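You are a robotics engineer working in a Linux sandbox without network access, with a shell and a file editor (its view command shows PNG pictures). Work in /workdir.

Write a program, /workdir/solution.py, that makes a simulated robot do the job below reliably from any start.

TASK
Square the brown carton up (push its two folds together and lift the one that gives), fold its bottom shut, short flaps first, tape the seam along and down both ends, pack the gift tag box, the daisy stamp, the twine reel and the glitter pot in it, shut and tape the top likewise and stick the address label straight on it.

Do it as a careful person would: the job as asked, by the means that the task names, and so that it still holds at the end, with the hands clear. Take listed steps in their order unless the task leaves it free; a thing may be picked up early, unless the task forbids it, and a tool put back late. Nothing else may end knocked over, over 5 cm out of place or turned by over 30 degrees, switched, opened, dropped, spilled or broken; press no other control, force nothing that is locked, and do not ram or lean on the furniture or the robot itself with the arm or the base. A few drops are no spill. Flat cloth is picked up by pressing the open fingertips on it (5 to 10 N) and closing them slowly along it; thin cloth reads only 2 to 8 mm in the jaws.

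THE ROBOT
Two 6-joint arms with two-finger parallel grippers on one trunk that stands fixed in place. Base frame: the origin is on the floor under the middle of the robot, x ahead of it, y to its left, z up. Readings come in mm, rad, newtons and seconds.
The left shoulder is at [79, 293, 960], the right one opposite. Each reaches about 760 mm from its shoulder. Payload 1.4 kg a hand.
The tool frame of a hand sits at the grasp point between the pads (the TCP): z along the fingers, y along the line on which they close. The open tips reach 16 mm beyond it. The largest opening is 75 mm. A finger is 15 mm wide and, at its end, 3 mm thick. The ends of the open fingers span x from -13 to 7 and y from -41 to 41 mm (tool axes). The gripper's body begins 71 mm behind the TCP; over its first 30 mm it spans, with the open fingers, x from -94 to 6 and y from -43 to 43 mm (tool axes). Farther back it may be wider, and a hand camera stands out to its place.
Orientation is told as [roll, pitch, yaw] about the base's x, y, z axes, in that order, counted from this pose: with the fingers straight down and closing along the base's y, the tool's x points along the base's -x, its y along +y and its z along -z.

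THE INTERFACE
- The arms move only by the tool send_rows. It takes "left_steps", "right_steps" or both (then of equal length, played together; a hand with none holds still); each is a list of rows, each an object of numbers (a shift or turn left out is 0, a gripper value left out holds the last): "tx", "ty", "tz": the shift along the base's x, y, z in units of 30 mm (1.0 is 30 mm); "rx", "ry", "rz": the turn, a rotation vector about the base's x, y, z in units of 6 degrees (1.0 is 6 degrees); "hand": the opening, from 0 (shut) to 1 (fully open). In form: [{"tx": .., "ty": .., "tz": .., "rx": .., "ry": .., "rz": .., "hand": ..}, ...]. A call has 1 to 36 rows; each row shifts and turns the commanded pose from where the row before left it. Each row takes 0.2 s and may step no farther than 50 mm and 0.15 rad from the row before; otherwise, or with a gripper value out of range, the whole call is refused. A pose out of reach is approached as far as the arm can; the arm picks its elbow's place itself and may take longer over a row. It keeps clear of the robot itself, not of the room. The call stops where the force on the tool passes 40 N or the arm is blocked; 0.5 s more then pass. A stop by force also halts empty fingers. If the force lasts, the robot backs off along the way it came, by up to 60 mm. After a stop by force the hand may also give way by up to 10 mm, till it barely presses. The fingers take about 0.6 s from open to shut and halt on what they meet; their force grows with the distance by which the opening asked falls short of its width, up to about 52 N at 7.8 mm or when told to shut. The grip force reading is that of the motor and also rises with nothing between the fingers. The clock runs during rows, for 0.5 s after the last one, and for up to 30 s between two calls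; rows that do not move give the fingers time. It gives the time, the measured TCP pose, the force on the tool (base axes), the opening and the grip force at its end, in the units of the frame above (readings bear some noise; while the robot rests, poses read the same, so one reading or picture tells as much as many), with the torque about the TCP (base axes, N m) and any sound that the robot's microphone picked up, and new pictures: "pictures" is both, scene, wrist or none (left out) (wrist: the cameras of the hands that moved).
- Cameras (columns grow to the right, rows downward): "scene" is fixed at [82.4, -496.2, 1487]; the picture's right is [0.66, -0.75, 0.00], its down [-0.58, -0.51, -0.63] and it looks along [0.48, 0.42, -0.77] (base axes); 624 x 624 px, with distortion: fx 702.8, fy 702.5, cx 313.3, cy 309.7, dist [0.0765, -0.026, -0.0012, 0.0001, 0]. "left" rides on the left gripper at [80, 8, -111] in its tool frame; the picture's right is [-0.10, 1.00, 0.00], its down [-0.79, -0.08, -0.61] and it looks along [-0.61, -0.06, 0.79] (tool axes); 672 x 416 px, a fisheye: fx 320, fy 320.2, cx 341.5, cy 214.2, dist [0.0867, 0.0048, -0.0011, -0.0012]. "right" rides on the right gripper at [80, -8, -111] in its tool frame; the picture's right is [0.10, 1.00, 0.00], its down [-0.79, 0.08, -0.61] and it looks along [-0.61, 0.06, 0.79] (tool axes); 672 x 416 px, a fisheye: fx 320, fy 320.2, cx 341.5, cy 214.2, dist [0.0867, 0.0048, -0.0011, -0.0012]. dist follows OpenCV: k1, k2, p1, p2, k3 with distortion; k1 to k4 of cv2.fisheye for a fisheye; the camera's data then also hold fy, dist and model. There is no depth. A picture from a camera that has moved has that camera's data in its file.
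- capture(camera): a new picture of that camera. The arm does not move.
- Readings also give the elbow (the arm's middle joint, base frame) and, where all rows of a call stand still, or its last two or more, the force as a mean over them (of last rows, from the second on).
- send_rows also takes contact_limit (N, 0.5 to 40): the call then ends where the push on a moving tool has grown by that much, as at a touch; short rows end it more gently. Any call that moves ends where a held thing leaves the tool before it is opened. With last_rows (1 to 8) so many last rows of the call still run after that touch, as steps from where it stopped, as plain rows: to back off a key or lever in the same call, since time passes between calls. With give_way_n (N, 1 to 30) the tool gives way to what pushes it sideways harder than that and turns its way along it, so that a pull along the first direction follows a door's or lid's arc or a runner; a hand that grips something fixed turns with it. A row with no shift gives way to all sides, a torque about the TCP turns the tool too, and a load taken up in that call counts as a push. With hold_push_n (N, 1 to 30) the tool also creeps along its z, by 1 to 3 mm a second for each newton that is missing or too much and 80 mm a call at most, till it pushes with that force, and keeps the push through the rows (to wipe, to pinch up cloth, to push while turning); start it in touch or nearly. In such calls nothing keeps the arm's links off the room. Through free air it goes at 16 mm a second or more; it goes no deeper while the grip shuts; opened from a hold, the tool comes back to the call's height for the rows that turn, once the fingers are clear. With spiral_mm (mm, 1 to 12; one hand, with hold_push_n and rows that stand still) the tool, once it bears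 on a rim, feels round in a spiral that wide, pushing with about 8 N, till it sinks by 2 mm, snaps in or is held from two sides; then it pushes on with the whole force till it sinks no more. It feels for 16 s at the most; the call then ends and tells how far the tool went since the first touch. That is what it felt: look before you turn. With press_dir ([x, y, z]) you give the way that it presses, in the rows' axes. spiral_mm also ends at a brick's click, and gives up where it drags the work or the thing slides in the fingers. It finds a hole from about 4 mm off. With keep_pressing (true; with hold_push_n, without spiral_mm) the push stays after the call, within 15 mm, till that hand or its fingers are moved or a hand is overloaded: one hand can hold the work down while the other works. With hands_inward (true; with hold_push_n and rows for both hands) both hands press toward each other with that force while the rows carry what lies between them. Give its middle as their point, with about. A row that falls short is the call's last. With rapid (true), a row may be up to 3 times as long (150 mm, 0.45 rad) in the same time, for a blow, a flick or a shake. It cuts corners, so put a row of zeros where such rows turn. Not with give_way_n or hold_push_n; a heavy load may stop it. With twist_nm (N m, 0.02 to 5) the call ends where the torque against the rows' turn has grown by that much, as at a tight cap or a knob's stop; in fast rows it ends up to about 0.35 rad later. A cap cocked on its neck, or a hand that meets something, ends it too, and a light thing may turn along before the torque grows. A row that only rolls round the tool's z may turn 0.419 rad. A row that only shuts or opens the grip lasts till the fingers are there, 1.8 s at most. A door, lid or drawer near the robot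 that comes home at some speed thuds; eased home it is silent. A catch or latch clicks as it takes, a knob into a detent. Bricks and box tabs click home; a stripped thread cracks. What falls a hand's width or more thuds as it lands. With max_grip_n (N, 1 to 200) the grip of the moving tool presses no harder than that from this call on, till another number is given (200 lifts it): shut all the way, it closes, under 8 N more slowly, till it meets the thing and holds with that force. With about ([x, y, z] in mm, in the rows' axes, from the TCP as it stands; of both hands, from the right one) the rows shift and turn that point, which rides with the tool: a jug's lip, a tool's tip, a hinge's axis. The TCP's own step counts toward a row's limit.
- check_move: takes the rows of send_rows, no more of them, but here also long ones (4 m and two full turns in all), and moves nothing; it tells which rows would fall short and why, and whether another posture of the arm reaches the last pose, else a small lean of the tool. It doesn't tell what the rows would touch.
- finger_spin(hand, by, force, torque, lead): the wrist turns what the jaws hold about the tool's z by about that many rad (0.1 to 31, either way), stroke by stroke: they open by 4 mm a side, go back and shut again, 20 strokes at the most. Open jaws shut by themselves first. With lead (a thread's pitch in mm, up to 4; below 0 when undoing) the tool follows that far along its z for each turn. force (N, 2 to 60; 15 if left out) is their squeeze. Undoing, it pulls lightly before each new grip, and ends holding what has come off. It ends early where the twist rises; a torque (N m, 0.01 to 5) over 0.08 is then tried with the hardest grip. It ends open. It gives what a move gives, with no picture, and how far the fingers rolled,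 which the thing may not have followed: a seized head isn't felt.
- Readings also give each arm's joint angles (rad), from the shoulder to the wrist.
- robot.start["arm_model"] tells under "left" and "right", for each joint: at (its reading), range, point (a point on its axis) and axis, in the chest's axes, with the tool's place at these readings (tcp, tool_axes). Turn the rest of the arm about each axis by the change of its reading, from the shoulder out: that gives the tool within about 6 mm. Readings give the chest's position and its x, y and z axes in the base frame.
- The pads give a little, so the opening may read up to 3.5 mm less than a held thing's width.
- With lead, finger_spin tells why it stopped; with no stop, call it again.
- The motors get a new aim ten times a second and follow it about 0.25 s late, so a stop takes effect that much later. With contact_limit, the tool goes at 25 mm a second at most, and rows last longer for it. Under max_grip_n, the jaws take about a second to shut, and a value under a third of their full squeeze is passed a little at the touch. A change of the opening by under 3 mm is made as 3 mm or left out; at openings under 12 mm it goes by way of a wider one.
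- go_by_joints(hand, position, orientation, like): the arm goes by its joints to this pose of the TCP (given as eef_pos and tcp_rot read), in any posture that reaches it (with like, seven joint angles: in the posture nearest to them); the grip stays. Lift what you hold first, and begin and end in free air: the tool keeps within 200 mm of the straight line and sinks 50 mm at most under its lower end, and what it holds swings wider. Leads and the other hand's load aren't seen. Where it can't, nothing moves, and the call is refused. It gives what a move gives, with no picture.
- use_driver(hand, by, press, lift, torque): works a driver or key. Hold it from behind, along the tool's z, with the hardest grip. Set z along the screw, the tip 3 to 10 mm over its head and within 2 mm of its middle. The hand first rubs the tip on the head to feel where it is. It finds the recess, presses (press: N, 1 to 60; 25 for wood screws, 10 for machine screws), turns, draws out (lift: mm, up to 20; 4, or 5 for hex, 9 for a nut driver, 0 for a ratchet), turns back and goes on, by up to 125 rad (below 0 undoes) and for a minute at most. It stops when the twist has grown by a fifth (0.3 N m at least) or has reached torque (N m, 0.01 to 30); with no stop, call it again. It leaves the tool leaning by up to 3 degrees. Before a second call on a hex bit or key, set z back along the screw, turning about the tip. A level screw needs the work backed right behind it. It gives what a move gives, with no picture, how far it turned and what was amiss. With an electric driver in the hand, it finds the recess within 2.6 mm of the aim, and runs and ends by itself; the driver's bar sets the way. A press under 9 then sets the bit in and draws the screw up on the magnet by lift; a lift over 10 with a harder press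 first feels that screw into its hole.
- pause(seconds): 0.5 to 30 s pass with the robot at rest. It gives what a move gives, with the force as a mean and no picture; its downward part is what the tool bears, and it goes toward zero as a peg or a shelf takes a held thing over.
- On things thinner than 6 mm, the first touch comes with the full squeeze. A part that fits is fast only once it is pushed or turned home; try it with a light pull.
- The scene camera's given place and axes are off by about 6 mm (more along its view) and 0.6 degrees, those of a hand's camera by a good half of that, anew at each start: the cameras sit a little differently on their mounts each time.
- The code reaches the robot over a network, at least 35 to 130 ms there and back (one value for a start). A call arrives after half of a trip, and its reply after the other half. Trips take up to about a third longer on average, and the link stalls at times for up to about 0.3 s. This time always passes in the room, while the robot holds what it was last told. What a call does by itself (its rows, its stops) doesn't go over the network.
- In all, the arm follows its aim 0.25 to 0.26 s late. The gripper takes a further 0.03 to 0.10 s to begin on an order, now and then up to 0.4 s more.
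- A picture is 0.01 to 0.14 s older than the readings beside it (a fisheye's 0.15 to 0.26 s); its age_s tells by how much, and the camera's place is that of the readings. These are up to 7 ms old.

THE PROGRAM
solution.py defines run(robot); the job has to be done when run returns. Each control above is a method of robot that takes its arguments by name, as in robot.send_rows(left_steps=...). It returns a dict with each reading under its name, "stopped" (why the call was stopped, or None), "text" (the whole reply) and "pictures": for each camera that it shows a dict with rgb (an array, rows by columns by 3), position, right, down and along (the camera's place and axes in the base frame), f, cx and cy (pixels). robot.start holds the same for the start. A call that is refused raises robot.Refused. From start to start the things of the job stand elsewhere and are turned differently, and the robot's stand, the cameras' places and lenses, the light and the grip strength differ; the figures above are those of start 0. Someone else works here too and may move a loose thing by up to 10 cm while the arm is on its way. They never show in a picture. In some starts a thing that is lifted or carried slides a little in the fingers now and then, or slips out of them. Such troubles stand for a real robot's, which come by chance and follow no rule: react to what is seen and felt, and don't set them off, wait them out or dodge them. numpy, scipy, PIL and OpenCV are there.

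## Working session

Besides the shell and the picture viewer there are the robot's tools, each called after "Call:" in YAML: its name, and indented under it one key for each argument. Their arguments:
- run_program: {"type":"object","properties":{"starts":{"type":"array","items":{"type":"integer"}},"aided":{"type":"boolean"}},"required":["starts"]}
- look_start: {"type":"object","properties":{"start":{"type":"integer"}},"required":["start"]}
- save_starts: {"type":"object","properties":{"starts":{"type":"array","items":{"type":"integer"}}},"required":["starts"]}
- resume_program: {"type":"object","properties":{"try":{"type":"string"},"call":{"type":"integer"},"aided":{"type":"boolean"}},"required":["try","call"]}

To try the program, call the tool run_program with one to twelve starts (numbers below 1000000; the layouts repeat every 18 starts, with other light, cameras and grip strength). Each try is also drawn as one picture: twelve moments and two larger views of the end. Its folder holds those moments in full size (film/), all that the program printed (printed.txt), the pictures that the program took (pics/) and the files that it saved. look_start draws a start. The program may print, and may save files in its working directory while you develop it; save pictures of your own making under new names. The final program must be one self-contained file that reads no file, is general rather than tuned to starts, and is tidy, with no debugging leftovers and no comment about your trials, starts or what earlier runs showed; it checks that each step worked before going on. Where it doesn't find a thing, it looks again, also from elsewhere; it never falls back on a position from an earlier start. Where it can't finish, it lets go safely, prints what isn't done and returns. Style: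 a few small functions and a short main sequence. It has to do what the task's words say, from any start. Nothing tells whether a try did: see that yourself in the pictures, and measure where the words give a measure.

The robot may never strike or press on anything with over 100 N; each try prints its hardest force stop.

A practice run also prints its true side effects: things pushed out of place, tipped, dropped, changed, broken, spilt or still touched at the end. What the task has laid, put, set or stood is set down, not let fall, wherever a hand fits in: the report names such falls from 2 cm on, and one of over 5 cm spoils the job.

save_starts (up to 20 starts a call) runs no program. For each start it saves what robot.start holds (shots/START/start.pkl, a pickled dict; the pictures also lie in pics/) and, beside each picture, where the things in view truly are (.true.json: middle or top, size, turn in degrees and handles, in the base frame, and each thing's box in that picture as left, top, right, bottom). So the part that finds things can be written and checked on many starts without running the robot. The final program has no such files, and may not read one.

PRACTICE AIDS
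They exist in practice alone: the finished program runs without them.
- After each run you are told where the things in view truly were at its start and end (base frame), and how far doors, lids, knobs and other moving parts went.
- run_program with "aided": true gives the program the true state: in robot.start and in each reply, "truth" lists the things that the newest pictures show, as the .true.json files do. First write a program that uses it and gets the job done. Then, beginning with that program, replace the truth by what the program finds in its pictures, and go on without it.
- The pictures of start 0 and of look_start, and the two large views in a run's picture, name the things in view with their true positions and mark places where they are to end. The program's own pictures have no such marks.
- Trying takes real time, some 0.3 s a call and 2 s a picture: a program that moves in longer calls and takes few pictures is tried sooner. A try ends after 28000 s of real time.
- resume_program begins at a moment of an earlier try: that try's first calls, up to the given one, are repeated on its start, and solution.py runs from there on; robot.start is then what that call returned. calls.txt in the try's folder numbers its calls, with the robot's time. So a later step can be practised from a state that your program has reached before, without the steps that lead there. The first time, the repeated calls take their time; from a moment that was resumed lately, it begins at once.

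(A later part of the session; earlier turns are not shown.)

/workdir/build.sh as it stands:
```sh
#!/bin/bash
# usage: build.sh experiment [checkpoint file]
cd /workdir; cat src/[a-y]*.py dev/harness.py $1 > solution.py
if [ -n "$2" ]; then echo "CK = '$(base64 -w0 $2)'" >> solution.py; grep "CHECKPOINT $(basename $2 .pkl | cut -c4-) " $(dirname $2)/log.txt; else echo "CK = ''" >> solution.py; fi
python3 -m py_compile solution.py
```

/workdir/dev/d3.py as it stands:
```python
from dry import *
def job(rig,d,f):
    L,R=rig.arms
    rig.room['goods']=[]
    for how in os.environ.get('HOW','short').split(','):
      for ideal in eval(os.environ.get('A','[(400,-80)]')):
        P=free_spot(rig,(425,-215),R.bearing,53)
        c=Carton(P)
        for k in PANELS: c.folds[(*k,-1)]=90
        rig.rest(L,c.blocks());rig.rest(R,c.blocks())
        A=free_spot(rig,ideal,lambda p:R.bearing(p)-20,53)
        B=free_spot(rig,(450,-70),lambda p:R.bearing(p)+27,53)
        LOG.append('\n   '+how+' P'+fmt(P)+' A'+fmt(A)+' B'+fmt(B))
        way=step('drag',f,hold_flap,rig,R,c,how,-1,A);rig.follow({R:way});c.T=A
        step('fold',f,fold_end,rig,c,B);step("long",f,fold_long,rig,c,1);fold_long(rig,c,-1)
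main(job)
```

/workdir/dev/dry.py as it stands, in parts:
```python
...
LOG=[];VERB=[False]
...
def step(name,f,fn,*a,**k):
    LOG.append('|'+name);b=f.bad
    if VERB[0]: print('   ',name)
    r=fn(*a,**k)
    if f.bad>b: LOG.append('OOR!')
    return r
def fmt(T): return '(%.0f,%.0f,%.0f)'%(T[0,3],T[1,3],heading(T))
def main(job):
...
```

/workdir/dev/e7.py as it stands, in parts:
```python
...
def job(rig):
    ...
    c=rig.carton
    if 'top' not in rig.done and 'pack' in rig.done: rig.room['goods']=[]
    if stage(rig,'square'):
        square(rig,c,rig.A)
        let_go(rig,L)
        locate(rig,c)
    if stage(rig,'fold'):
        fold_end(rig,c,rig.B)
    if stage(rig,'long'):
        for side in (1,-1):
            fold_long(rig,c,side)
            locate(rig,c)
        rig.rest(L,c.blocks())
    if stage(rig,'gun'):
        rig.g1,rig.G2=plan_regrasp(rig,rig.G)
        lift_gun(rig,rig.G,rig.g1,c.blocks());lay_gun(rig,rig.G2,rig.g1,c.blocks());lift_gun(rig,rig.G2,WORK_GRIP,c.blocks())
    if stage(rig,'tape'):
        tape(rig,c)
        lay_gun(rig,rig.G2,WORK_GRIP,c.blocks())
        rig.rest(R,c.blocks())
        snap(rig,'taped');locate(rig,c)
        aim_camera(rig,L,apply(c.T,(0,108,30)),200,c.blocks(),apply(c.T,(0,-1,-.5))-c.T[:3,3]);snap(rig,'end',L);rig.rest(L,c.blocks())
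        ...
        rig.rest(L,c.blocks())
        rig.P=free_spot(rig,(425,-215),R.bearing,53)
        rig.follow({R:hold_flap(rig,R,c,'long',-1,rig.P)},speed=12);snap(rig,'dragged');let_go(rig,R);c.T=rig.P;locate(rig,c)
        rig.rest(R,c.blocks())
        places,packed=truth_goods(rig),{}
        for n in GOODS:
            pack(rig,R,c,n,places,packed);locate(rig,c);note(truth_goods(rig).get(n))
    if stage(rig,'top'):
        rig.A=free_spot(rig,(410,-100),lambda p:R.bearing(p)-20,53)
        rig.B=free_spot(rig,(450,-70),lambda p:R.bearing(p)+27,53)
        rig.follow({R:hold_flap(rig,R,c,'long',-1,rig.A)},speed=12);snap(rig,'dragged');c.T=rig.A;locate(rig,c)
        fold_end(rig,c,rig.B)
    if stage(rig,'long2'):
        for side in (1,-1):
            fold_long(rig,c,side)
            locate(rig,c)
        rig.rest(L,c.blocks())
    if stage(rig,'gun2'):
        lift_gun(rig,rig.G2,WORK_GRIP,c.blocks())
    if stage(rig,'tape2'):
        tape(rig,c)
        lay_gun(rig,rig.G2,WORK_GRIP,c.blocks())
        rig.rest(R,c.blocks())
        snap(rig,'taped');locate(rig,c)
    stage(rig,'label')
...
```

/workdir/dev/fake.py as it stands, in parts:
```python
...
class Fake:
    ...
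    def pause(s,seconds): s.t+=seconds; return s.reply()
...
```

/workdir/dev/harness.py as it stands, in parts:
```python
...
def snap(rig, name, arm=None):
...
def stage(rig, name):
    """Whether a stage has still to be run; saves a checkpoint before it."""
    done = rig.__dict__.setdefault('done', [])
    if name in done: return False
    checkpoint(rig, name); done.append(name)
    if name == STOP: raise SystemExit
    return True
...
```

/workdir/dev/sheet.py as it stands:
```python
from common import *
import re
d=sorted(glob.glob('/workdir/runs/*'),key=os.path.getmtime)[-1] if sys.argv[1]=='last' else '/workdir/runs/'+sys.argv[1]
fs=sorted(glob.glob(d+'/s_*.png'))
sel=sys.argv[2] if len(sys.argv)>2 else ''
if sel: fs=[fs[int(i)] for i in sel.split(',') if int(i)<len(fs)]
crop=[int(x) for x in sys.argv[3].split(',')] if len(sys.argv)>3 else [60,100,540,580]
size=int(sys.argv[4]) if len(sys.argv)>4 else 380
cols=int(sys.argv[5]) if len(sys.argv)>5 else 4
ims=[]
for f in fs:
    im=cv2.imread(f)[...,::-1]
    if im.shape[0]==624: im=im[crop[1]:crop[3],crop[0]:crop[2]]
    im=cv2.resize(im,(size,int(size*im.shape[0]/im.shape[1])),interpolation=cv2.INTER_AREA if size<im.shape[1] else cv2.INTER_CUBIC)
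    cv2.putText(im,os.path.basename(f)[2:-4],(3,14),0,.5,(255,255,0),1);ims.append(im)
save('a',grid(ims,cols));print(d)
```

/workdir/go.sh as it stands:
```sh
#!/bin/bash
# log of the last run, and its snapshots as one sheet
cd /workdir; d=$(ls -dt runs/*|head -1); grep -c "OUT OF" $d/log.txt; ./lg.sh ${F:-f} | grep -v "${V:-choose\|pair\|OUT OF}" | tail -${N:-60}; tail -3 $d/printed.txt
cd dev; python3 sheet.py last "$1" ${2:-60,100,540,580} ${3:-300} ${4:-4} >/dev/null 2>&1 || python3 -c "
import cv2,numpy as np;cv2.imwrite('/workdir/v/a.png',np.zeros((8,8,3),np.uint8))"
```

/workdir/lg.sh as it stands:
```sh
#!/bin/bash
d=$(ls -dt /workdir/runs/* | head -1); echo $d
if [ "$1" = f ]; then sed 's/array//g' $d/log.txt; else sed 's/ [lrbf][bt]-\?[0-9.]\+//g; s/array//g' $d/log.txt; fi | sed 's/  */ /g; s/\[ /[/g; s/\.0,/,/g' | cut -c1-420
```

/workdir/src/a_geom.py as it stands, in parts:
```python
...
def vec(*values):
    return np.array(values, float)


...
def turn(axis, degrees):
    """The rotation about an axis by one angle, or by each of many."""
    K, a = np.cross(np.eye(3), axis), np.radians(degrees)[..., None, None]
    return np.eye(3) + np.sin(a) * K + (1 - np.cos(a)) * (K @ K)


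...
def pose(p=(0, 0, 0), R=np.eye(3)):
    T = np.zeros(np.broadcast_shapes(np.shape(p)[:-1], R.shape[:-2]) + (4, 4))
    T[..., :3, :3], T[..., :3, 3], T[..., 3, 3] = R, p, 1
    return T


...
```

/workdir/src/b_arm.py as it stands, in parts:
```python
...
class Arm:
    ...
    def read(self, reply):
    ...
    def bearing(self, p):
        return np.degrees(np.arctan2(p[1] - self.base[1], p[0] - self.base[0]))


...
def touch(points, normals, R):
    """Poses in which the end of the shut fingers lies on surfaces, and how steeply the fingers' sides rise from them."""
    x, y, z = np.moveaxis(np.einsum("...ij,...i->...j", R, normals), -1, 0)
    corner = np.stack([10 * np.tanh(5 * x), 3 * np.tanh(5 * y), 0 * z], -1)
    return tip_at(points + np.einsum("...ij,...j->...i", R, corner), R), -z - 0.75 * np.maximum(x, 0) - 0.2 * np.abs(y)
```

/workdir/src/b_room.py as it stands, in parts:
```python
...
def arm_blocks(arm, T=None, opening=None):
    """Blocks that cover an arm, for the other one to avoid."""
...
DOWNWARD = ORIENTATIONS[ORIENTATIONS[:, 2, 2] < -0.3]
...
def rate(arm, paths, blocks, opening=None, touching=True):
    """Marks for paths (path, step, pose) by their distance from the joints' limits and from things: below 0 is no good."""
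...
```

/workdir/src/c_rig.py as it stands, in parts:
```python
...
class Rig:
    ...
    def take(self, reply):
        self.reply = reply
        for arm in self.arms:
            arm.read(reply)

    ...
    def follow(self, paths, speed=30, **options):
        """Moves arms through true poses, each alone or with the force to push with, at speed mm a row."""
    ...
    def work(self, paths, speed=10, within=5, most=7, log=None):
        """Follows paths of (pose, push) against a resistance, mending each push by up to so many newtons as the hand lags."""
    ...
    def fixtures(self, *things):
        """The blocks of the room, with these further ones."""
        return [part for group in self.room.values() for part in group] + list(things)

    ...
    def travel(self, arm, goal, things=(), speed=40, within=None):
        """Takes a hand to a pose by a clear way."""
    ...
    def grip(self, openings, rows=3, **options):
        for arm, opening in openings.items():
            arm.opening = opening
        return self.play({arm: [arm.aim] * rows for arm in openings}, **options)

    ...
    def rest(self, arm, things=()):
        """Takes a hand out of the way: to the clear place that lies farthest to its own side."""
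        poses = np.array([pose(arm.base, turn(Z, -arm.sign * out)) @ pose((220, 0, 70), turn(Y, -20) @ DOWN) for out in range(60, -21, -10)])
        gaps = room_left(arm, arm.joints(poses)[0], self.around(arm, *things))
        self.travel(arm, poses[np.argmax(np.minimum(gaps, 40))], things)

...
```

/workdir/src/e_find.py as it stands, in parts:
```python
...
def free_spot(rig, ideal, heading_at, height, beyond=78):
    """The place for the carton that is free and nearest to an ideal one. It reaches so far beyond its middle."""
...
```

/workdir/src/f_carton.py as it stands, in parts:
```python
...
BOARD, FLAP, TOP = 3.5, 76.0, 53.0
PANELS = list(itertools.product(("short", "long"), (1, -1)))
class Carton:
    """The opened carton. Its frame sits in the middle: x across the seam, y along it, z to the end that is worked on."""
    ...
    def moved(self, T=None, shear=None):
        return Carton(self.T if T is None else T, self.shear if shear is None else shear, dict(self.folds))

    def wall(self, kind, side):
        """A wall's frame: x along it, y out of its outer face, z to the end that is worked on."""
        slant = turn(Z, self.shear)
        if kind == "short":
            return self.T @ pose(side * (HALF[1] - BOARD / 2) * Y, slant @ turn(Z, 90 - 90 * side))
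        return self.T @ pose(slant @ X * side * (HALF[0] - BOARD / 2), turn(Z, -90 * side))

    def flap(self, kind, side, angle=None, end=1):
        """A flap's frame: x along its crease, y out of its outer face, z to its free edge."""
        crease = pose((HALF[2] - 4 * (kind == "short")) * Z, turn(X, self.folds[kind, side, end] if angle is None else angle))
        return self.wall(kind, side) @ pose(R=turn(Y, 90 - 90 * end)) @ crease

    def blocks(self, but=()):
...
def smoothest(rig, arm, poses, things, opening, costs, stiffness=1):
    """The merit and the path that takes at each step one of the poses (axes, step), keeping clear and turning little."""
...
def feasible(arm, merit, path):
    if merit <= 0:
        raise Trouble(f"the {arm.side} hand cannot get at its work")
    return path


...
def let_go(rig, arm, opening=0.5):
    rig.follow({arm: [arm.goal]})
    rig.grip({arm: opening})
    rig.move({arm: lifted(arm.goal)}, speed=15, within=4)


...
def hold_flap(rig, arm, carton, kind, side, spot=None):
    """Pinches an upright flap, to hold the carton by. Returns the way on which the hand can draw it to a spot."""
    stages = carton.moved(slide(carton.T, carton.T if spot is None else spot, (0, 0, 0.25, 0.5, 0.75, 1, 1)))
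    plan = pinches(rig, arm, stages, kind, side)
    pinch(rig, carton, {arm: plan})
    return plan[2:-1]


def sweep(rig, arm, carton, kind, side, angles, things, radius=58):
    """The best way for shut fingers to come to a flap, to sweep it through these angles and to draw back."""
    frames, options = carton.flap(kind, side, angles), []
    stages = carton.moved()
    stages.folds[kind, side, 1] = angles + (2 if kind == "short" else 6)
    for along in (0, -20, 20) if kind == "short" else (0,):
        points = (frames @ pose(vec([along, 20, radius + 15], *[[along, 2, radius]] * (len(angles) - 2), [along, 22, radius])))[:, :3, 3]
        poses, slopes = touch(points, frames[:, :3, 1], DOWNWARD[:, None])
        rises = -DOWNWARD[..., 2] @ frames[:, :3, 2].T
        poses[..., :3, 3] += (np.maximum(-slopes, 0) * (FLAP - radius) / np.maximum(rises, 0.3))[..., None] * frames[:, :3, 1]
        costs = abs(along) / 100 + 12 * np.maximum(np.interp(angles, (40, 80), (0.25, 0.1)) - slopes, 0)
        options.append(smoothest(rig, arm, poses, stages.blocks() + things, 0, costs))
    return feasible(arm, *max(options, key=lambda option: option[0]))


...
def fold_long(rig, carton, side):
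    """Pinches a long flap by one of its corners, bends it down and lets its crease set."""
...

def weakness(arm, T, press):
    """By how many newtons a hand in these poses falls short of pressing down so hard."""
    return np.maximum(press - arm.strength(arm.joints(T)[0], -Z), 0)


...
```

```bash
cd /workdir/dev; HOW=short OMP_NUM_THREADS=1 python3 d3.py 0 v | tail -22 | cut -c1-220
```

```text
    drag
      best right 168 / 660 mark 10.2 along [ 49.  11. -87.] cam [-84. -20. -50.]
    fold
      smooth left 0 21.9 [9.93 5.8  7.35 7.78 7.61 7.43 7.12 7.43 7.36 6.02 3.1  7.57 8.6 ] along [ 18.81 -74.26 -64.28   5.94 -33.68 -93.97] cam [-24.84  90.68 -34.07]
      smooth left 0 27.1 [9.77 5.74 7.27 7.63 7.41 7.6  7.84 7.13 6.21 5.85 3.87 6.39 3.71] along [ 18.81 -74.26 -64.28 -17.1  -29.62 -93.97] cam [-28.01  92.9  -24.18]
      smooth left 0 23.9 [9.95 5.81 7.35 7.84 7.55 7.8  7.78 7.34 7.51 6.41 4.03 7.65 7.09] along [ 18.81 -74.26 -64.28  26.2  -21.98 -93.97] cam [-22.1   93.42 -28.02]
      best left 102 / 660 mark 11.2 along [ 16. -75. -64.] cam [-14.  63. -77.]
      smooth right 0 22.5 [6.57 4.92 6.32 7.14 7.   7.35 7.45 6.99 6.66 6.1  3.19 6.53 7.57] along [ -6.33  76.34 -64.28   5.94  33.68 -93.97] cam [  1.03 -94.15 -33.68]
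      smooth right 0 27.2 [7.22 5.51 6.64 7.16 7.3  7.48 7.65 7.52 7.1  7.02 5.01 7.39 8.81] along [  6.47  86.36 -50.    26.2   21.98 -93.97] cam [  2.97 -97.51 -21.98]
      smooth right 0 27.8 [6.79 4.89 6.29 7.15 7.07 6.66 6.46 6.49 6.27 5.6  2.47 6.25 7.08] along [ -6.33  76.34 -64.28 -17.1   29.62 -93.97] cam [ -2.61 -95.48 -29.62]
    long
      best left 0 / 28 mark -6.5 along [ 82. -55. -17.] cam [-14.  10. -98.]
        limit at step 6 [-62.  48.  47. -92.  37.  72.]
      best right 0 / 28 mark -0.0 along [ 53. -36. -77.] cam [-63.  43. -64.]
        limit at step 0 [ 55.  51. -48.  86. -40.  89.]
      best left 0 / 28 mark -6.9 along [ 78. -53. -34.] cam [-28.  19. -94.]
        limit at step 6 [-38.  45.  53. -92. -15. -73.]
      best right 0 / 28 mark -28.0 along [ 82. -55. -17.] cam [ 14. -10.  98.]
        limit at step 6 [ 65.  71. -11. 112. -71. -82.]
0 
   short P(426,-214,13) A(401,-84,12) B(451,-84,56) |drag r10 |fold l78 l11 r77 |long r-0! OOR! l-7! t198 cpu8
```

```bash
cd /workdir; cp -r src /workdir/v/src_084; python3 - <<'E'
s=open('src/f_carton.py').read()
a=s.index("def sweep("); b=s.index("def weakness(")
new='''def sweep(rig, arm, carton, kind, side, angles, things):
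    """The best way for shut fingers to come to a flap, to sweep it through these angles and to draw back."""
    frames, options, radius = carton.flap(kind, side, angles), [], 58 if kind == "short" else 52
    stages = carton.moved()
    stages.folds[kind, side, 1] = angles + 2
    for along in (0, -20, 20):
        points = (frames @ pose(vec([along, 20, radius + 15], *[[along, 2, radius]] * (len(angles) - 2), [along, 22, radius])))[:, :3, 3]
        poses, slopes = touch(points, frames[:, :3, 1], DOWNWARD[:, None])
        rises = -DOWNWARD[..., 2] @ frames[:, :3, 2].T
        poses[..., :3, 3] += (np.maximum(-slopes, 0) * (FLAP - radius) / np.maximum(rises, 0.3))[..., None] * frames[:, :3, 1]
        costs = abs(along) / 100 + 12 * np.maximum(np.interp(angles, (40, 80), (0.25, 0.1)) - slopes, 0)
        if kind == "long":
            costs = costs + weakness(arm, poses, 14) * (angles > 85)
        options.append(smoothest(rig, arm, poses, stages.blocks() + things, 0, costs))
    return feasible(arm, *max(options, key=lambda option: option[0]))


def fold(rig, arm, carton, kind, side, press):
    """Sweeps a flap down and lets its crease set, while the other hand holds the carton. Returns the way back."""
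    angles = np.r_[0, np.linspace(0, 150, 10), 112, 90] if kind == "short" else np.r_[0, np.linspace(0, 90, 7), 70, 52]
    other = rig.other(arm)
    plan = sweep(rig, arm, carton, kind, side, angles, arm_blocks(other))
    rig.grip({arm: 0})
    rig.travel(arm, plan[0], carton.blocks(), within=2)
    pushes = -carton.flap(kind, side, angles)[:, :3, 1] * np.interp(angles, (0, 15, 90), (0, 3.5, 4.5) if kind == "short" else (0, 3, 9))[:, None]
    backing = 2 * carton.wall(kind, side)[:3, 1] - pushes * (1, 1, 0) - press * Z
    rig.work({arm: list(zip(plan, pushes))[1:-2], other: [(other.goal, push) for push in backing[1:-2]]})
    rig.take(rig.robot.pause(seconds=5))
    snap(rig, "folded")
    carton.folds[kind, side, 1] = 88
    return plan[-2:]


def fold_end(rig, carton, spot):
    """Folds the four upper flaps, the short ones first, and leaves the carton on the spot. The right hand holds its short flap."""
    left, right = rig.arms
    rig.follow({left: fold(rig, left, carton, "short", 1, 12), right: [right.goal] * 2}, speed=12)
    locate(rig, carton)
    way = hold_flap(rig, left, carton, "long", 1, spot)
    let_go(rig, right)
    rig.follow({right: fold(rig, right, carton, "short", -1, 10), left: [left.goal] * 2}, speed=12)
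    rig.rest(right, carton.blocks())
    rig.follow({left: way}, speed=12)
    carton.T = spot
    locate(rig, carton)
    back = {right: fold(rig, right, carton, "long", -1, 8)}
    rig.follow({right: [(right.goal, -14 * Z)]})
    let_go(rig, left)
    back[left] = fold(rig, left, carton, "long", 1, 16)
    rig.follow(back, speed=12)
    carton.folds["long", 1, 1] = carton.folds["long", -1, 1] = 54
    for arm in rig.arms:
        rig.rest(arm, carton.blocks())
    locate(rig, carton)


'''
open('src/f_carton.py','w').write(s[:a]+new+s[b:])
s=open('dev/d3.py').read()
s=s.replace(';step("long",f,fold_long,rig,c,1);fold_long(rig,c,-1)','')
open('dev/d3.py','w').write(s)
E
cd dev; HOW=short OMP_NUM_THREADS=1 python3 d3.py 0 v | tail -9 | cut -c1-220;  HOW=short OMP_NUM_THREADS=1 python3 d3.py all | grep short
```

```text
      smooth right 0 27.8 [6.79 4.89 6.29 7.15 7.07 6.66 6.46 6.49 6.27 5.6  2.47 6.25 7.08] along [ -6.33  76.34 -64.28 -17.1   29.62 -93.97] cam [ -2.61 -95.48 -29.62]
      smooth right 0 12.6 [ 9.34  5.46  6.96  7.23  7.15  7.46  7.65  6.9   7.61 10.16] along [ 41.9   64.13 -64.28  41.9   64.13 -64.28] cam [-69.17 -23.32 -68.35]
      smooth right 0 14.5 [ 9.52  5.52  7.06  7.32  7.23  7.54  7.73  6.97  7.69 10.29] along [ 41.9   64.13 -64.28  41.9   64.13 -64.28] cam [-69.17 -23.32 -68.35]
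      smooth right 0 14.8 [ 9.14  5.39  6.86  7.13  7.07  7.38  7.56  6.83  7.52 10.  ] along [ 41.9   64.13 -64.28  41.9   64.13 -64.28] cam [-69.17 -23.32 -68.35]
      smooth left 0 13.8 [8.74 6.23 7.12 7.23 7.26 7.27 6.46 4.88 6.8  9.6 ] along [  6.47 -86.36 -50.     6.47 -86.36 -50.  ] cam [-84.5   21.91 -48.78]
      smooth left 0 15.3 [8.82 5.8  6.89 7.21 7.28 7.34 6.74 5.42 7.02 9.63] along [  6.47 -86.36 -50.     6.47 -86.36 -50.  ] cam [-67.88  32.92 -65.64]
      smooth left 0 17.0 [7.62 5.89 6.8  7.02 7.16 7.25 6.47 4.89 6.8  9.26] along [  6.47 -86.36 -50.     6.47 -86.36 -50.  ] cam [-84.5   21.91 -48.78]
0 
   short P(426,-214,13) A(401,-84,12) B(451,-84,56) |drag r10 |fold l78 l11 r77 r87 l86 t198 cpu11
   short P(426,-214,13) A(401,-84,12) B(451,-84,56) |drag r10 |fold l78 l11 r77 r87 l86 t198 cpu11
   short P(426,-216,13) A(400,-81,13) B(440,-71,58) |drag r10 |fold l78 l11 r78 r87 l87 t196 cpu11
   short P(423,-215,13) A(398,-80,13) B(448,-85,56) |drag r10 |fold l78 l11 r78 r87 l86 t198 cpu11
   short P(417,-173,20) A(402,-78,13) B(452,-68,58) |drag r10 |fold l78 l11 r78 r87 l87 t201 cpu11
   short P(584,28,32) A(524,109,21) B(574,45,61) |drag r7 |fold l77 l9 r58 r83 l83 t211 cpu9
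   short P(446,-220,12) A(437,-125,5) B(482,-120,50) |drag r10 |fold l77 l8 r76 r88 l82 t197 cpu10
   short P(424,-213,13) A(399,-113,9) B(449,-118,52) |drag r10 |fold l78 l11 r77 r87 l85 t195 cpu11
   short P(427,-213,13) A(401,-78,13) B(451,-68,58) |drag r10 |fold l78 l11 r78 r87 l87 t198 cpu11
   short P(424,-214,13) A(399,-79,13) B(449,-69,58) |drag r10 |fold l78 l11 r78 r87 l87 t198 cpu11
   short P(427,-215,13) A(402,-120,8) B(452,-130,50) |drag r10 |fold l78 l11 r76 r87 l84 t196 cpu11
   short P(429,-219,12) A(424,-94,10) B(464,-89,55) |drag r10 |fold l78 l11 r77 r87 l85 t194 cpu10
   short P(425,-216,13) A(400,-81,13) B(400,-86,59) |drag r10 |fold l78 l11 r78 r87 l87 t205 cpu11
   short P(562,-13,30) A(515,53,18) B(544,-3,59) |drag r7 |fold l78 l9 r70 r87 l84 t209 cpu9
   short P(417,-193,17) A(398,-78,13) B(448,-68,58) |drag r10 |fold l78 l11 r78 r87 l87 t200 cpu11
   short P(430,-219,12) A(425,-114,7) B(465,-124,50) |drag r10 |fold l77 l10 r76 r87 l83 t196 cpu10
   short P(586,29,32) A(526,111,21) B(575,47,61) |drag r7 |fold l77 l9 r56 r83 l83 t212 cpu9
   short P(424,-215,13) A(413,-110,8) B(453,-125,51) |drag r10 |fold l78 l10 r77 r87 l84 t196 cpu10
   short P(424,-215,13) A(414,-110,8) B(449,-125,51) |drag r10 |fold l78 l10 r77 r87 l84 t195 cpu10
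```

```bash
cd /workdir; python3 - <<'E'
s=open('dev/e7.py').read()
import re
a=s.index("    if stage(rig,'long'):"); b=s.index("    if stage(rig,'gun'):")
s=s[:a]+s[b:]
a=s.index("    if stage(rig,'long2'):"); b=s.index("    if stage(rig,'gun2'):")
s=s[:a]+s[b:]
s=s.replace("(410,-100),lambda p:R.bearing(p)-20,53","(400,-80),lambda p:R.bearing(p)-20,53").replace("hold_flap(rig,R,c,'long',-1,rig.A)","hold_flap(rig,R,c,'short',-1,rig.A)")
open('dev/e7.py','w').write(s)
E
./build.sh dev/e7.py runs/083_start16/ck_top.pkl
```

```text
[588] CHECKPOINT top t 965.3
```

Call:
resume_program:
  try: "runs/083_start16"
  call: 588
  aided: true

```text
start 16: the program ran to its end; ended at 1162 s after 138 calls; force stops 1, the hardest at 40 N; side effects: carton back top is still touched; picture: runs/085_start16/film.png
truly, at the start (base frame, mm): brown carton middle [425.0, -140.0, 742.0], turned -90.0 degrees; gift tag box middle [422.0, 160.0, 758.0], turned -90.0 degrees; brown carton inside top [380.0, -140.0, 818.0], turned -90.0 degrees; daisy stamp middle [338.0, 83.0, 756.0], turned -90.0 degrees; twine reel middle [338.0, 167.0, 761.0], turned -90.0 degrees; glitter pot middle [422.0, 75.0, 761.0], turned -90.0 degrees; address label middle [579.0, 105.0, 815.0], turned -90.0 degrees; brown carton left bottom flap middle [340.0, -110.0, 748.0], turned to 0.0 degrees (shut 90.0, open 0.0); brown carton front bottom flap middle [336.0, -140.0, 742.0], turned to 0.0 degrees (shut 90.0, open 0.0); picking tray middle [380.0, 125.0, 746.0], turned -90.0 degrees; brown carton left wall middle [425.0, -110.0, 748.0], turned to 2.0 degrees (shut 90.0, open 0.0); brown carton back bottom flap middle [336.0, -290.0, 751.0], turned to 0.0 degrees (shut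 90.0, open 0.0); brown carton left top flap middle [510.0, -110.0, 748.0], turned to 0.0 degrees (shut 90.0, open 0.0); brown carton back wall middle [425.0, -290.0, 751.0], turned to 178.0 degrees (shut 90.0, open 0.0); brown carton front top flap middle [514.0, -140.0, 742.0], turned to 0.0 degrees (shut 90.0, open 0.0); brown carton right bottom flap middle [340.0, -320.0, 744.0], turned to -0.0 degrees (shut 90.0, open 0.0)
truly, at the end (base frame, mm): brown carton middle [463.0, -118.0, 793.0], turned -36.0 degrees; address label middle [579.0, 105.0, 815.0], turned -90.0 degrees; brown carton front top flap middle [462.0, -119.0, 881.0], turned to 1.6 degrees (shut 90.0, open 0.0); brown carton left top flap middle [366.0, -141.0, 839.0], turned to 90.5 degrees (shut 90.0, open 0.0); brown carton back top flap middle [399.0, -217.0, 856.0], turned to 70.8 degrees (shut 90.0, open 0.0); brown carton right top flap middle [475.0, -223.0, 840.0], turned to 89.2 degrees (shut 90.0, open 0.0); brown carton left wall middle [334.0, -120.0, 792.0], turned to 87.4 degrees (shut 90.0, open 0.0); brown carton back wall middle [378.0, -246.0, 792.0], turned to 92.6 degrees (shut 90.0, open 0.0); brown carton right wall middle [507.0, -244.0, 792.0], turned to 87.4 degrees (shut 90.0, open 0.0); brown carton right bottom flap middle [475.0, -223.0, 746.0], turned to 89.7 degrees (shut 90.0, open 0.0); label feeder middle [605.0, 105.0, 777.0], turned -90.0 degrees; picking tray middle [380.0, 130.0, 746.0], turned -89.0 degrees; carton leaflet middle [765.0, -195.0, 873.0], turned -90.0 degrees; blue tape gun middle [426.0, -482.0, 769.0], turned 44.0 degrees
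truly, parts that move: brown carton left bottom flap turns from 90 (shut) to 0 (open) degrees: 0 at the start, 0 to 89.7 on the way, 89.7 at the end; brown carton front bottom flap turns from 90 (shut) to 0 (open) degrees: 0 at the start, 0 to 90 on the way, 89.9 at the end; brown carton left wall turns from 90 (shut) to 0 (open) degrees: 2 at the start, 2 to 87.5 on the way, 87.4 at the end; brown carton back bottom flap turns from 90 (shut) to 0 (open) degrees: 0 at the start, 0 to 90 on the way, 89.9 at the end; brown carton left top flap turns from 90 (shut) to 0 (open) degrees: 0 at the start, 0 to 154.2 on the way, 90.5 at the end; brown carton back wall turns from 90 (shut) to 0 (open) degrees: 178 at the start, 92.5 to 178 on the way, 92.6 at the end; brown carton front top flap turns from 90 (shut) to 0 (open) degrees: 0 at the start, -0.1 to 15 on the way, 1.6 at the end; brown carton right bottom flap turns from 90 (shut) to 0 (open) degrees: -0 at the start, -0 to 89.7 on the way, 89.7 at the end
```

```bash
cd /workdir; F=x V="zzz\|smooth\|choose" N=90 ./go.sh "" 100,60,560,520 300 5 | cut -c1-190
```

```text
0
/workdir/runs/085_start16
[589] CHECKPOINT top t 0
[596] dragged ([508, -106, 792.0], -85, 90) rw87 bw93 | L [289.1 298.4 1019. ] [-0.4 -0.5 -0.9] R [441.3 -219.9 879.6] [-1.7 -2.1 0.1]
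[597] locate [422.5 -114.7 792. ] h 5.0 shear 0.0 moved 10.1 3.3 tilt 90
[602] [508, -106, 792.0] -85.0 90 lw87 l [-0.3 0.1 2.4] [0.2 -0. 0.2] r [-1.7 5.5 -2.5] [-0.2 3.4 -13. ]
[605] [508, -106, 792.0] -85.0 90 lw87 l [-0.8 -0.9 -0.2] [0.5 -3.8 -0.6] r [-2.3 6.1 -3. ] [-0.5 8.9 -14.7]
[608] [508, -106, 792.0] -85.0 90 lw87 l [0.9 -6. 4. ] [0.6 -5.4 -1.7] r [-2.5 6.1 -3.4] [-0.4 10.5 -16.4]
[611] [508, -106, 792.0] -85.0 90 lw87 l [-0.3 -1.8 3.2] [0.3 -6.2 -1.2] r [-2.6 6.2 -3.5] [-0.3 9.9 -16.5]
[614] [508, -106, 792.0] -85.0 90 lw87 l [-0.8 4.9 -3.1] [0.1 -5.3 -1.8] r [-2.6 5.9 -3.6] [-0.2 8.9 -16.6]
[617] [508, -106, 792.0] -85.0 90 lw87 l [-0.4 4.5 -2.3] [0. -2.9 -3.1] r [-2.8 5.6 -3.5] [-0. 7.7 -16.7]
[620] [508, -106, 792.0] -85.0 90 lw87 l [1.9 1.3 1.2] [-0.2 0.1 -3. ] r [-2.8 5.3 -3.6] [0.1 6.3 -16.8]
[623] [508, -106, 792.0] -85.0 90 lw87 l [0. -0.9 0.8] [-0.1 1. -2.6] r [-2.4 5.2 -3.4] [0.2 5. -16.9]
[626] [508, -106, 792.0] -85.0 90 lw87 l [0.8 -1.8 2. ] [-0. 1.5 -2.4] r [-2.9 4.7 -4.1] [0.3 3.8 -17. ]
[629] [508, -106, 792.0] -85.0 90 lw87 l [1.1 -1.5 2.8] [-0.2 2.4 0.8] r [-2.2 4.7 -3.5] [0.5 2.8 -17.2]
[631] folded ([508, -106, 792.0], -85, 90) lw87 rw87 bw93 | L [416.4 -46.5 790.4] [3.2 -3.5 -1.1] R [441.7 -218.8 883.1] [0.7 -3.3 17.3]
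[633] locate [422.5 -113.7 792. ] h 5.0 shear 0.0 moved 1.0 0.0 tilt 90
[649] [509, -106, 792.0] -86.0 90 lw87 r [-0.3 0.2 1. ] [-0.1 0.1 0.6] l [1.1 1.5 -4.7] [0.8 -2.4 -11.2]
[652] [509, -106, 792.0] -86.0 90 lw87 r [-1.2 0.7 -1.3] [-0.7 3.9 -0.6] l [1.3 1.7 -5.2] [2. -6.1 -12.9]
[655] [509, -106, 792.0] -86.0 90 lw87 r [-2.7 2.1 0. ] [-1.1 4.3 -1.8] l [0.4 1.4 -5.3] [2.8 -6.3 -14.7]
[658] [509, -106, 792.0] -86.0 90 lw88 r [-0.1 1.1 1.6] [-1.6 4.3 -1.9] l [0.7 1.6 -5.7] [3.3 -6.1 -16.2]
[661] [509, -106, 792.0] -86.0 90 lw88 r [6.1 -0.7 3.1] [-0.8 4.4 -1.9] l [0.6 1.7 -5.3] [3.2 -5.2 -16.2]
[664] [510, -106, 792.0] -86.0 90 r [5.9 -5.1 0.8] [0.9 1.9 -2.4] l [-0.4 1.4 -5.8] [2.8 -3.9 -15.5]
[667] [510, -106, 792.0] -86.0 89 r [-0.5 -0.6 0.4] [1.8 -0.3 -3. ] l [0.1 1.5 -4.8] [2.2 -2.4 -14.1]
[670] [510, -106, 792.0] -86.0 89 r [-2.4 1.1 0.2] [1.6 -1.5 -2.6] l [-0.6 0.7 -4.5] [1.9 -1.4 -13.2]
[673] [510, -106, 792.0] -86.0 90 r [-3.2 3.4 1.3] [0. -1.9 -2.5] l [-0.6 0.6 -5.3] [1.6 -0.7 -12.6]
[676] [510, -106, 792.0] -86.0 90 r [0.1 0.2 -1. ] [-0.1 -2.3 -1.5] l [-0.6 0.6 -5.2] [1.4 -0.3 -12.2]
[678] folded ([510, -106, 792.0], -86, 90) rw88 bw92 | L [496. -67. 892.2] [-0.8 2. 13.7] R [431.4 -179.7 793.4] [-0.2 3.2 3.7]
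[682] locate [452.7 -124.8 792. ] h 50.0 shear 0.0 moved 4.1 1.3 tilt 90
[688] [511, -64, 792.0] -39.0 90 lw88 r [-2.9 0.1 -0.7] [-0.1 -0.3 0.1] l [-2.6 0.8 -5.6] [-1.2 -1.8 -8.8]
[691] [511, -63, 792.0] -39.0 90 lw88 r [1.4 1.8 2.2] [1.7 2.2 0.2] l [-2.3 0.9 -5.1] [-2.4 -3.8 -8.7]
[694] [515, -57, 792.0] -37.0 86 lw87 r [-0.1 4. 1.9] [3.5 4.9 -0.2] l [-6.8 -5.1 -4.8] [-2.8 -4.6 -8.8]
[697] [520, -49, 791.0] -34.0 82 lw87 r [-0.1 5.8 0.2] [5.2 8.7 -3.3] l [-12.6 -13.6 -4. ] [-3.8 -6.1 -8.4]
[700] [522, -46, 792.0] -34.0 88 lw87 r [5. 13.2 12.2] [4.8 9. -6. ] l [-11.8 -12.3 -6.2] [-4.3 -6.6 -8.1]
[703] [523, -45, 792.0] -34.0 90 lw87 r [8.8 16.7 5.4] [4.2 7.8 -8.8] l [-11.5 -12. -5.3] [-4. -6.5 -8.4]
[706] [518, -51, 793.0] -35.0 90 lw87 r [-4.6 -11.2 -1.3] [3.1 5.5 -12.1] l [-7.5 -6.4 -6.4] [-3.2 -5.9 -8.9]
[708] folded ([518, -51, 793.0], -35, 90) bw93 lw87 | L [472.3 -33.1 894.4] [4.5 4.7 8. ] R [444.9 -127.2 853.6] [-1.9 -0.4 8.4]
[719] [518, -51, 793.0] -35.0 90 lw87 l [-5.9 -4.9 5.4] [-1.3 -1.3 1.2] r [-5.7 -3.1 -1.5] [-0.7 -0.5 -14.6]
[722] [512, -71, 793.0] -38.0 90 lw87 l [2. 5.5 -1.8] [-4.2 -3.6 0.6] r [-3.6 -3.3 -1.4] [-1.2 -0.8 -13. ]
[724] [511, -72, 793.0] -39.0 90 lw87 l [-2.2 -4.3 0.4] [-4.8 -4.1 -0.8] r [-3.5 -3.1 -1.2] [-0.7 -0.3 -13. ]
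[725] TROUBLE a hand was stopped at work: stopped in row 2 (right hand): the force on the tool passed its limit at 40 N (the readings are from after the stop); the commanded pose is now the 
[726] trouble ([463, -118, 793.0], -36, 90) lw87 bw93 | L [474.5 -99.6 880.8] [-3. 1.3 -0.5] R [433.5 -137.9 837.3] [1.8 -0.8 -0.1]
```

View /workdir/v/a.png

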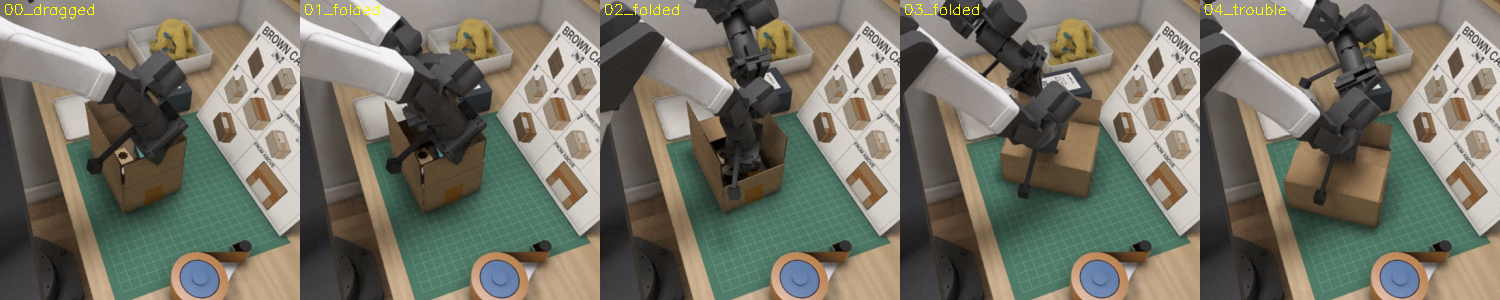

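```bash
cd /workdir; cp v/src_084/f_carton.py src/f_carton.py; cd dev; cat > t40.py <<'E'
from dry import *
def job(rig,d,f):
    L,R=rig.arms
    rig.room['goods']=[]
    for h,ideal in eval(os.environ['B']):
        B=free_spot(rig,ideal,lambda p:R.bearing(p)+27,h)
        LOG.append('\n  B%d'%h+fmt(B))
        c=Carton(B)
        for k in PANELS: c.folds[(*k,-1)]=90*(h<60)
        c.folds['short',1,1]=c.folds['short',-1,1]=88
        for top in (80,74,68):
          LOG.append('| %d:'%top)
          for side in (1,-1):
            angles=vec(0,0,20,40,60,top,46,46); folded=c.moved(); folded.folds['long',side,1]=angles
            paths=[];opts=[]
            for (along,yaw),roll in itertools.product([(e*92,e*y) for e in (1,-1) for y in range(0,101,10)]+[(a,y) for a in (-60,-30,0,30,60) for y in range(-40,41,10)],(0,180)):
                grip=pose((along,0,63),turn(Y,yaw)@turn(X,180)@turn(Z,roll))
                paths.append(c.flap('long',side,angles)@grip@pose(-np.r_[35,np.zeros(6),35][:,None]*Z));opts.append((along,yaw))
            out=[]
            for arm in rig.arms:
                m=rate(arm,np.array(paths),rig.fixtures(*folded.blocks(but=[('long',side,1)])),np.r_[.45,np.zeros(6),.35])
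                out.append((m.max(),arm.side[0],opts[m.argmax()]))
            m=max(out);LOG.append('%s%.1f%s'%(m[1],m[0],str(m[2]).replace(' ','')))
main(job)
E
B='[(127,(450,-70)),(53,(450,-70)),(53,(480,-110))]' OMP_NUM_THREADS=1 python3 t40.py 0,1,5,7,16,12,13,9
```

```text
0 
  B127(451,-84,56) | 80: l0.2(-92,-80) l-0.6(92,70) | 74: l3.2(-92,-80) l2.2(92,80) | 68: l5.1(-92,-80) l4.3(92,80) 
  B53(451,-84,56) | 80: r-0.0(60,-40) l-2.1(-60,40) | 74: r-0.5(0,-30) l-2.1(-60,40) | 68: r2.6(-92,-30) l-0.5(92,70) 
  B53(481,-109,51) | 80: r-0.0(-30,-40) l-2.9(92,70) | 74: r2.1(-92,-40) l-0.6(92,70) | 68: r2.4(-92,-40) l-0.6(92,70) t0 cpu1
1 
  B127(440,-71,58) | 80: l-0.2(-92,-80) l-0.6(92,70) | 74: l3.1(-92,-80) l1.3(92,80) | 68: l4.9(-92,-80) l3.1(92,80) 
  B53(440,-71,58) | 80: r-0.6(60,-40) l-0.3(92,50) | 74: r-0.1(-60,-10) l-1.3(92,60) | 68: r2.0(-92,-20) l-2.9(-30,30) 
  B53(440,-111,53) | 80: l-0.6(60,-40) l-1.6(0,30) | 74: r-0.0(-60,-10) l-1.6(0,30) | 68: r2.7(-92,-20) l-0.6(92,70) t0 cpu1
5 
  B127(574,45,61) | 80: l0.2(-92,-80) l0.2(92,80) | 74: l3.1(-92,-80) l3.3(92,80) | 68: l4.9(-92,-80) l5.1(92,80) 
  B53(574,45,61) | 80: l-1.6(0,-30) l-1.1(92,70) | 74: l-0.6(-92,-70) l-0.6(92,70) | 68: l-0.6(-92,-70) l-0.6(92,70) 
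  B53(591,28,59) | 80: l-0.2(-92,-70) l-0.6(-30,40) | 74: l-0.6(-92,-70) l-0.3(92,80) | 68: l0.4(-92,-80) l2.2(92,80) t0 cpu1
7 
  B127(449,-118,52) | 80: l0.2(-92,-80) l0.2(92,80) | 74: l3.4(-92,-80) l2.9(92,80) | 68: l5.3(-92,-80) l4.8(92,80) 
  B53(449,-118,52) | 80: r-1.7(60,-30) l-0.6(60,20) | 74: r-0.0(30,-10) l-0.6(60,20) | 68: r3.2(-92,-30) l-0.6(60,20) 
  B53(479,-123,50) | 80: l-0.6(-92,-70) l-0.8(92,70) | 74: r2.5(-92,-40) l-0.6(92,70) | 68: r3.1(-92,-40) l-0.0(92,80) t0 cpu1
16 
  B127(449,-125,51) | 80: l0.2(-92,-80) l0.2(92,80) | 74: l3.5(-92,-80) l3.0(92,80) | 68: l5.3(-92,-80) l4.9(92,80) 
  B53(449,-125,51) | 80: r-2.4(60,-30) l-0.3(-30,40) | 74: r0.3(-92,-60) l-0.3(-30,40) | 68: r3.2(-92,-30) l-0.3(-30,40) 
  B53(479,-125,50) | 80: r-0.2(30,-40) l-0.3(30,30) | 74: r2.6(-92,-40) l-0.3(30,30) | 68: r3.2(-92,-40) l0.1(92,80) t0 cpu1
12 
  B127(448,-68,58) | 80: l0.2(-92,-80) l-0.6(92,70) | 74: l3.1(-92,-80) l1.6(92,80) | 68: l4.9(-92,-80) l4.0(92,80) 
  B53(448,-68,58) | 80: r-0.0(-92,-40) l-4.3(-30,30) | 74: r-0.5(-30,-30) l-4.3(-30,30) | 68: r2.1(-92,-30) l-3.2(92,70) 
  B53(473,-109,52) | 80: l-0.6(-92,-70) l-0.9(-30,40) | 74: r2.3(-92,-40) l-0.6(92,70) | 68: r3.1(-92,-40) l-0.6(92,70) t0 cpu1
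13 
  B127(544,-3,59) | 80: l0.2(-92,-80) l0.2(92,80) | 74: l3.2(-92,-80) l3.1(92,80) | 68: l5.0(-92,-80) l4.9(92,80) 
  B53(544,-3,59) | 80: l-2.9(-92,-70) l-3.5(92,70) | 74: l-0.6(-92,-70) l-0.6(92,70) | 68: l-0.6(-92,-70) l-0.6(92,70) 
  B53(566,-31,55) | 80: l-0.6(-92,-70) l-0.6(92,70) | 74: l-0.6(-92,-70) l0.1(92,80) | 68: l1.8(-92,-80) l2.4(92,80) t0 cpu1
9 
  B127(449,-69,58) | 80: l0.2(-92,-80) l-0.6(92,70) | 74: l3.1(-92,-80) l1.6(92,80) | 68: l4.9(-92,-80) l4.0(92,80) 
  B53(449,-69,58) | 80: r-0.4(30,-40) l-4.7(-30,30) | 74: r-0.1(-60,-30) l-4.7(-30,30) | 68: r2.1(-92,-30) l-3.0(92,70) 
  B53(479,-109,52) | 80: r-0.3(-30,-40) l-2.9(-30,40) | 74: r2.2(-92,-40) l-0.6(92,70) | 68: r2.6(-92,-40) l-0.6(92,70) t0 cpu1
```

```bash
cd /workdir; tail -13 runs/085*/log.txt | sed 's/[lrbf]b[0-9]* //g' | cut -c1-220; tail -14 runs/085*/trace.txt | cut -c1-330; grep -l "fold_long" runs/*/solution.py | head -20 | tr '\n' ' '; grep -A14 "CHECKPOINT long" runs/065*/log.txt | sed 's/[lrbf]b[0-9]* //g' | cut -c1-200
```

```text
[697] [520.0, -49.0, 791.0] -34.0 82 bt17 ft12 lt90 rt88 lw87 r [-0.1  5.8  0.2] [ 5.2  8.7 -3.3] l [-12.6 -13.6  -4. ] [-3.8 -6.1 -8.4]
[700] [522.0, -46.0, 792.0] -34.0 88 bt40 ft6 lt90 rt88 lw87 r [ 5.  13.2 12.2] [ 4.8  9.  -6. ] l [-11.8 -12.3  -6.2] [-4.3 -6.6 -8.1]
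[703] [523.0, -45.0, 792.0] -34.0 90 bt46 ft4 lt90 rt89 lw87 r [ 8.8 16.7  5.4] [ 4.2  7.8 -8.8] l [-11.5 -12.   -5.3] [-4.  -6.5 -8.4]
[706] [518.0, -51.0, 793.0] -35.0 90 bt90 ft3 lt90 rt90 lw87 r [ -4.6 -11.2  -1.3] [  3.1   5.5 -12.1] l [-7.5 -6.4 -6.4] [-3.2 -5.9 -8.9]
[708] folded ([518.0, -51.0, 793.0], -35.0, 90) bt90 ft3 lt90 rt90 bw93 lw87 | L [472.3 -33.1 894.4] [4.5 4.7 8. ] R [ 444.9 -127.2  853.6] [-1.9 -0.4  8.4]
[713] smooth left 0 16.2 [7.4 5.6 6.6 7.  7.2 7.1 6.4 4.9 6.7 9.2] along [  6.5 -86.4 -50.    6.5 -86.4 -50. ] cam [-84.5  21.9 -48.8]
[713] smooth left 0 16.9 [8.6 6.  6.9 7.3 7.3 7.2 6.4 4.9 6.7 9.6] along [  6.5 -86.4 -50.    6.5 -86.4 -50. ] cam [-84.5  21.9 -48.8]
[713] smooth left 0 19.6 [7.2 5.6 6.3 6.6 6.7 6.6 5.8 4.4 6.1 8.1] along [ -6.4 -93.8 -34.2  -6.4 -93.8 -34.2] cam [-30.1  34.5 -88.9]
[719] [518.0, -51.0, 793.0] -35.0 90 bt90 ft5 lt90 rt90 lw87 l [-5.9 -4.9  5.4] [-1.3 -1.3  1.2] r [-5.7 -3.1 -1.5] [ -0.7  -0.5 -14.6]
[722] [512.0, -71.0, 793.0] -38.0 90 bt90 ft12 lt90 rt90 lw87 l [ 2.   5.5 -1.8] [-4.2 -3.6  0.6] r [-3.6 -3.3 -1.4] [ -1.2  -0.8 -13. ]
[724] [511.0, -72.0, 793.0] -39.0 90 ft15 bt90 lt90 rt90 lw87 l [-2.2 -4.3  0.4] [-4.8 -4.1 -0.8] r [-3.5 -3.1 -1.2] [ -0.7  -0.3 -13. ]
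[725] TROUBLE a hand was stopped at work: stopped in row 2 (right hand): the force on the tool passed its limit at 40 N (the readings are from after the stop); the commanded pose is now the measured one
[726] trouble ([463.0, -118.0, 793.0], -36.0, 90) ft2 lt90 bt71 rt89 lw87 bw93 | L [474.5 -99.6 880.8] [-3.   1.3 -0.5] R [ 433.5 -137.9  837.3] [ 1.8 -0.8 -0.1]
713 t=1145.4 send_rows [('left_steps', 1)] stopped=None L [451.2, -28.1, 957.1] F[-1.2, 1.5, -3.3] w37.7 
714 t=1147.9 send_rows [('left_steps', 3)] stopped=None L [451.1, -28.5, 957.6] F[1.0, -0.5, -1.6] w0.0 
715 t=1151.4 send_rows [('left_steps', 12)] stopped=None L [529.6, -38.0, 932.2] F[-6.3, 2.2, -0.6] w0.0 
716 t=1152.2 send_rows [('left_steps', 1)] stopped=None L [530.2, -38.2, 927.5] F[-8.4, 2.2, -0.1] w0.0 
717 t=1153.5 send_rows [('left_steps', 3), ('right_steps', 3)] stopped=None L [524.9, -44.6, 904.1] F[8.7, -0.5, 0.2] w0.0 R [449.6, -149.4, 849.4] F[-0.6, 0.4, 13.9] w0.0 
718 t=1154.4 send_rows [('left_steps', 1), ('right_steps', 1)] stopped=None L [524.3, -46.2, 906.9] F[12.3, -1.3, -1.8] w0.0 R [449.5, -149.5, 849.3] F[1.2, 1.6, 15.3] w0.0 
719 t=1155.2 send_rows [('left_steps', 1), ('right_steps', 1)] stopped=None L [523.7, -47.6, 908.4] F[7.7, 1.0, -1.3] w0.0 R [448.7, -151.0, 849.2] F[-1.5, 0.3, 15.0] w0.0 
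720 t=1156.3 send_rows [('left_steps', 2), ('right_steps', 2)] stopped=None L [514.1, -59.4, 914.7] F[11.3, 3.8, 1.3] w0.0 R [450.0, -148.7, 851.2] F[-0.7, -1.0, 13.9] w0.0 
721 t=1157.2 send_rows [('left_steps', 1), ('right_steps', 1)] stopped=None L [505.1, -70.0, 914.4] F[8.9, 2.4, -0.6] w0.0 R [447.0, -149.4, 849.4] F[0.2, 0.3, 14.1] w0.0 
722 t=1158.0 send_rows [('left_steps', 1), ('right_steps', 1)] stopped=None L [505.4, -69.5, 914.1] F[5.5, 2.9, 0.1] w0.0 R [447.2, -150.8, 849.5] F[2.3, 1.0, 14.4] w0.0 
723 t=1159.2 send_rows [('left_steps', 2), ('right_steps', 2)] stopped=None L [500.8, -69.1, 906.7] F[4.1, 6.6, 1.7] w0.0 R [447.2, -150.7, 849.6] F[-0.3, 1.8, 12.7] w0.0 
724 t=1160.1 send_rows [('left_steps', 1), ('right_steps', 1)] stopped=None L [500.4, -70.2, 906.6] F[1.3, 7.1, 1.7] w0.0 R [447.2, -150.7, 849.6] F[2.1, 1.4, 13.5] w0.0 
725 t=1161.3 send_rows [('left_steps', 2), ('right_steps', 2)] stopped=stopped in row 2 (right hand): the force on the tool passed its limit at 40 N (the readings are from after the stop); the commanded pose is now the measured one L [480.1, -86.6, 896.0] F[-3.0, 1.3, -0.5] w0.0 R [440.3, -151.1, 839.8] F[1.8, -0.8, -0.1] w0.0 s
726 t=1161.3 capture [('camera', 'scene')] stopped=None  
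runs/043_start16/solution.py runs/044_start16/solution.py runs/045_start16/solution.py runs/046_start16/solution.py runs/047_start16/solution.py runs/048_start16/solution.py runs/050_start16/solution.py runs/051_start16/solution.py runs/052_start16/solution.py runs/053_start16/solution.py runs/054_start16/solution.py runs/055_start16/solution.py runs/056_start16/solution.py runs/057_start16/solution.py runs/058_start16/solution.py runs/059_start16/solution.py runs/060_start16/solution.py runs/061_start16/solution.py runs/062_start16/solution.py runs/063_start16/solution.py [195] CHECKPOINT long t 0
[195] choose left 2 of 28 mark 2.9 cost 0.5 along [ 75.4 -63.3 -17.4] cam [-13.3  11.2 -98.5]
[195] choose right 0 of 28 mark -17.3 cost 100.0 along [ 58.7 -49.2 -64.3] cam [ 49.2 -41.3  76.6]
[202] [408.0, -182.0, 867.0] -40.0 90 lw87 [ 0.9  1.4 -2.3]
[203] [408.0, -182.0, 866.0] -40.0 90 lw87 [ 1.2  1.6 -1.8]
[204] [407.0, -182.0, 866.0] -40.0 90 lw88 [ 2.1  2.5 -1.9]
[205] [408.0, -182.0, 866.0] -40.0 90 lw88 [ 1.5  1.3 -0.7]
[206] [408.0, -181.0, 866.0] -41.0 90 lw88 [ 1.9  1.4 -0. ]
[208] folded ([408.0, -181.0, 866.0], -41.0, 90) fb-1 lt-1 bt1 ft0 lw88 bw92 | L [404.3 -71.1 928.6] [-1.6  3.1  8.9] R [ 172.5 -498.2 1013.1] [-0.4  0.4  1.4]
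[212] locate [ 450.9 -128.4  866. ] h 49.0 shear -2.6 moved 1.4 1.0 tilt 90
[212] choose left 2 of 28 mark 2.9 cost 0.5 along [ 74.3 -64.6 -17.4] cam [-13.1  11.4 -98.5]
[212] choose right 0 of 28 mark -39.0 cost 100.0 along [ 74.3 -64.6 -17.4] cam [ 13.1 -11.4  98.5]
[218] [404.0, -185.0, 866.0] -42.0 90 lw87 [ 2.5  3.6 -5.2]
[219] [404.0, -185.0, 867.0] -42.0 90 lw88 [ 2.4  2.7 -6.3]
[220] [404.0, -185.0, 867.0] -42.0 90 lw87 [ 1.2  1.3 -4.6]
```

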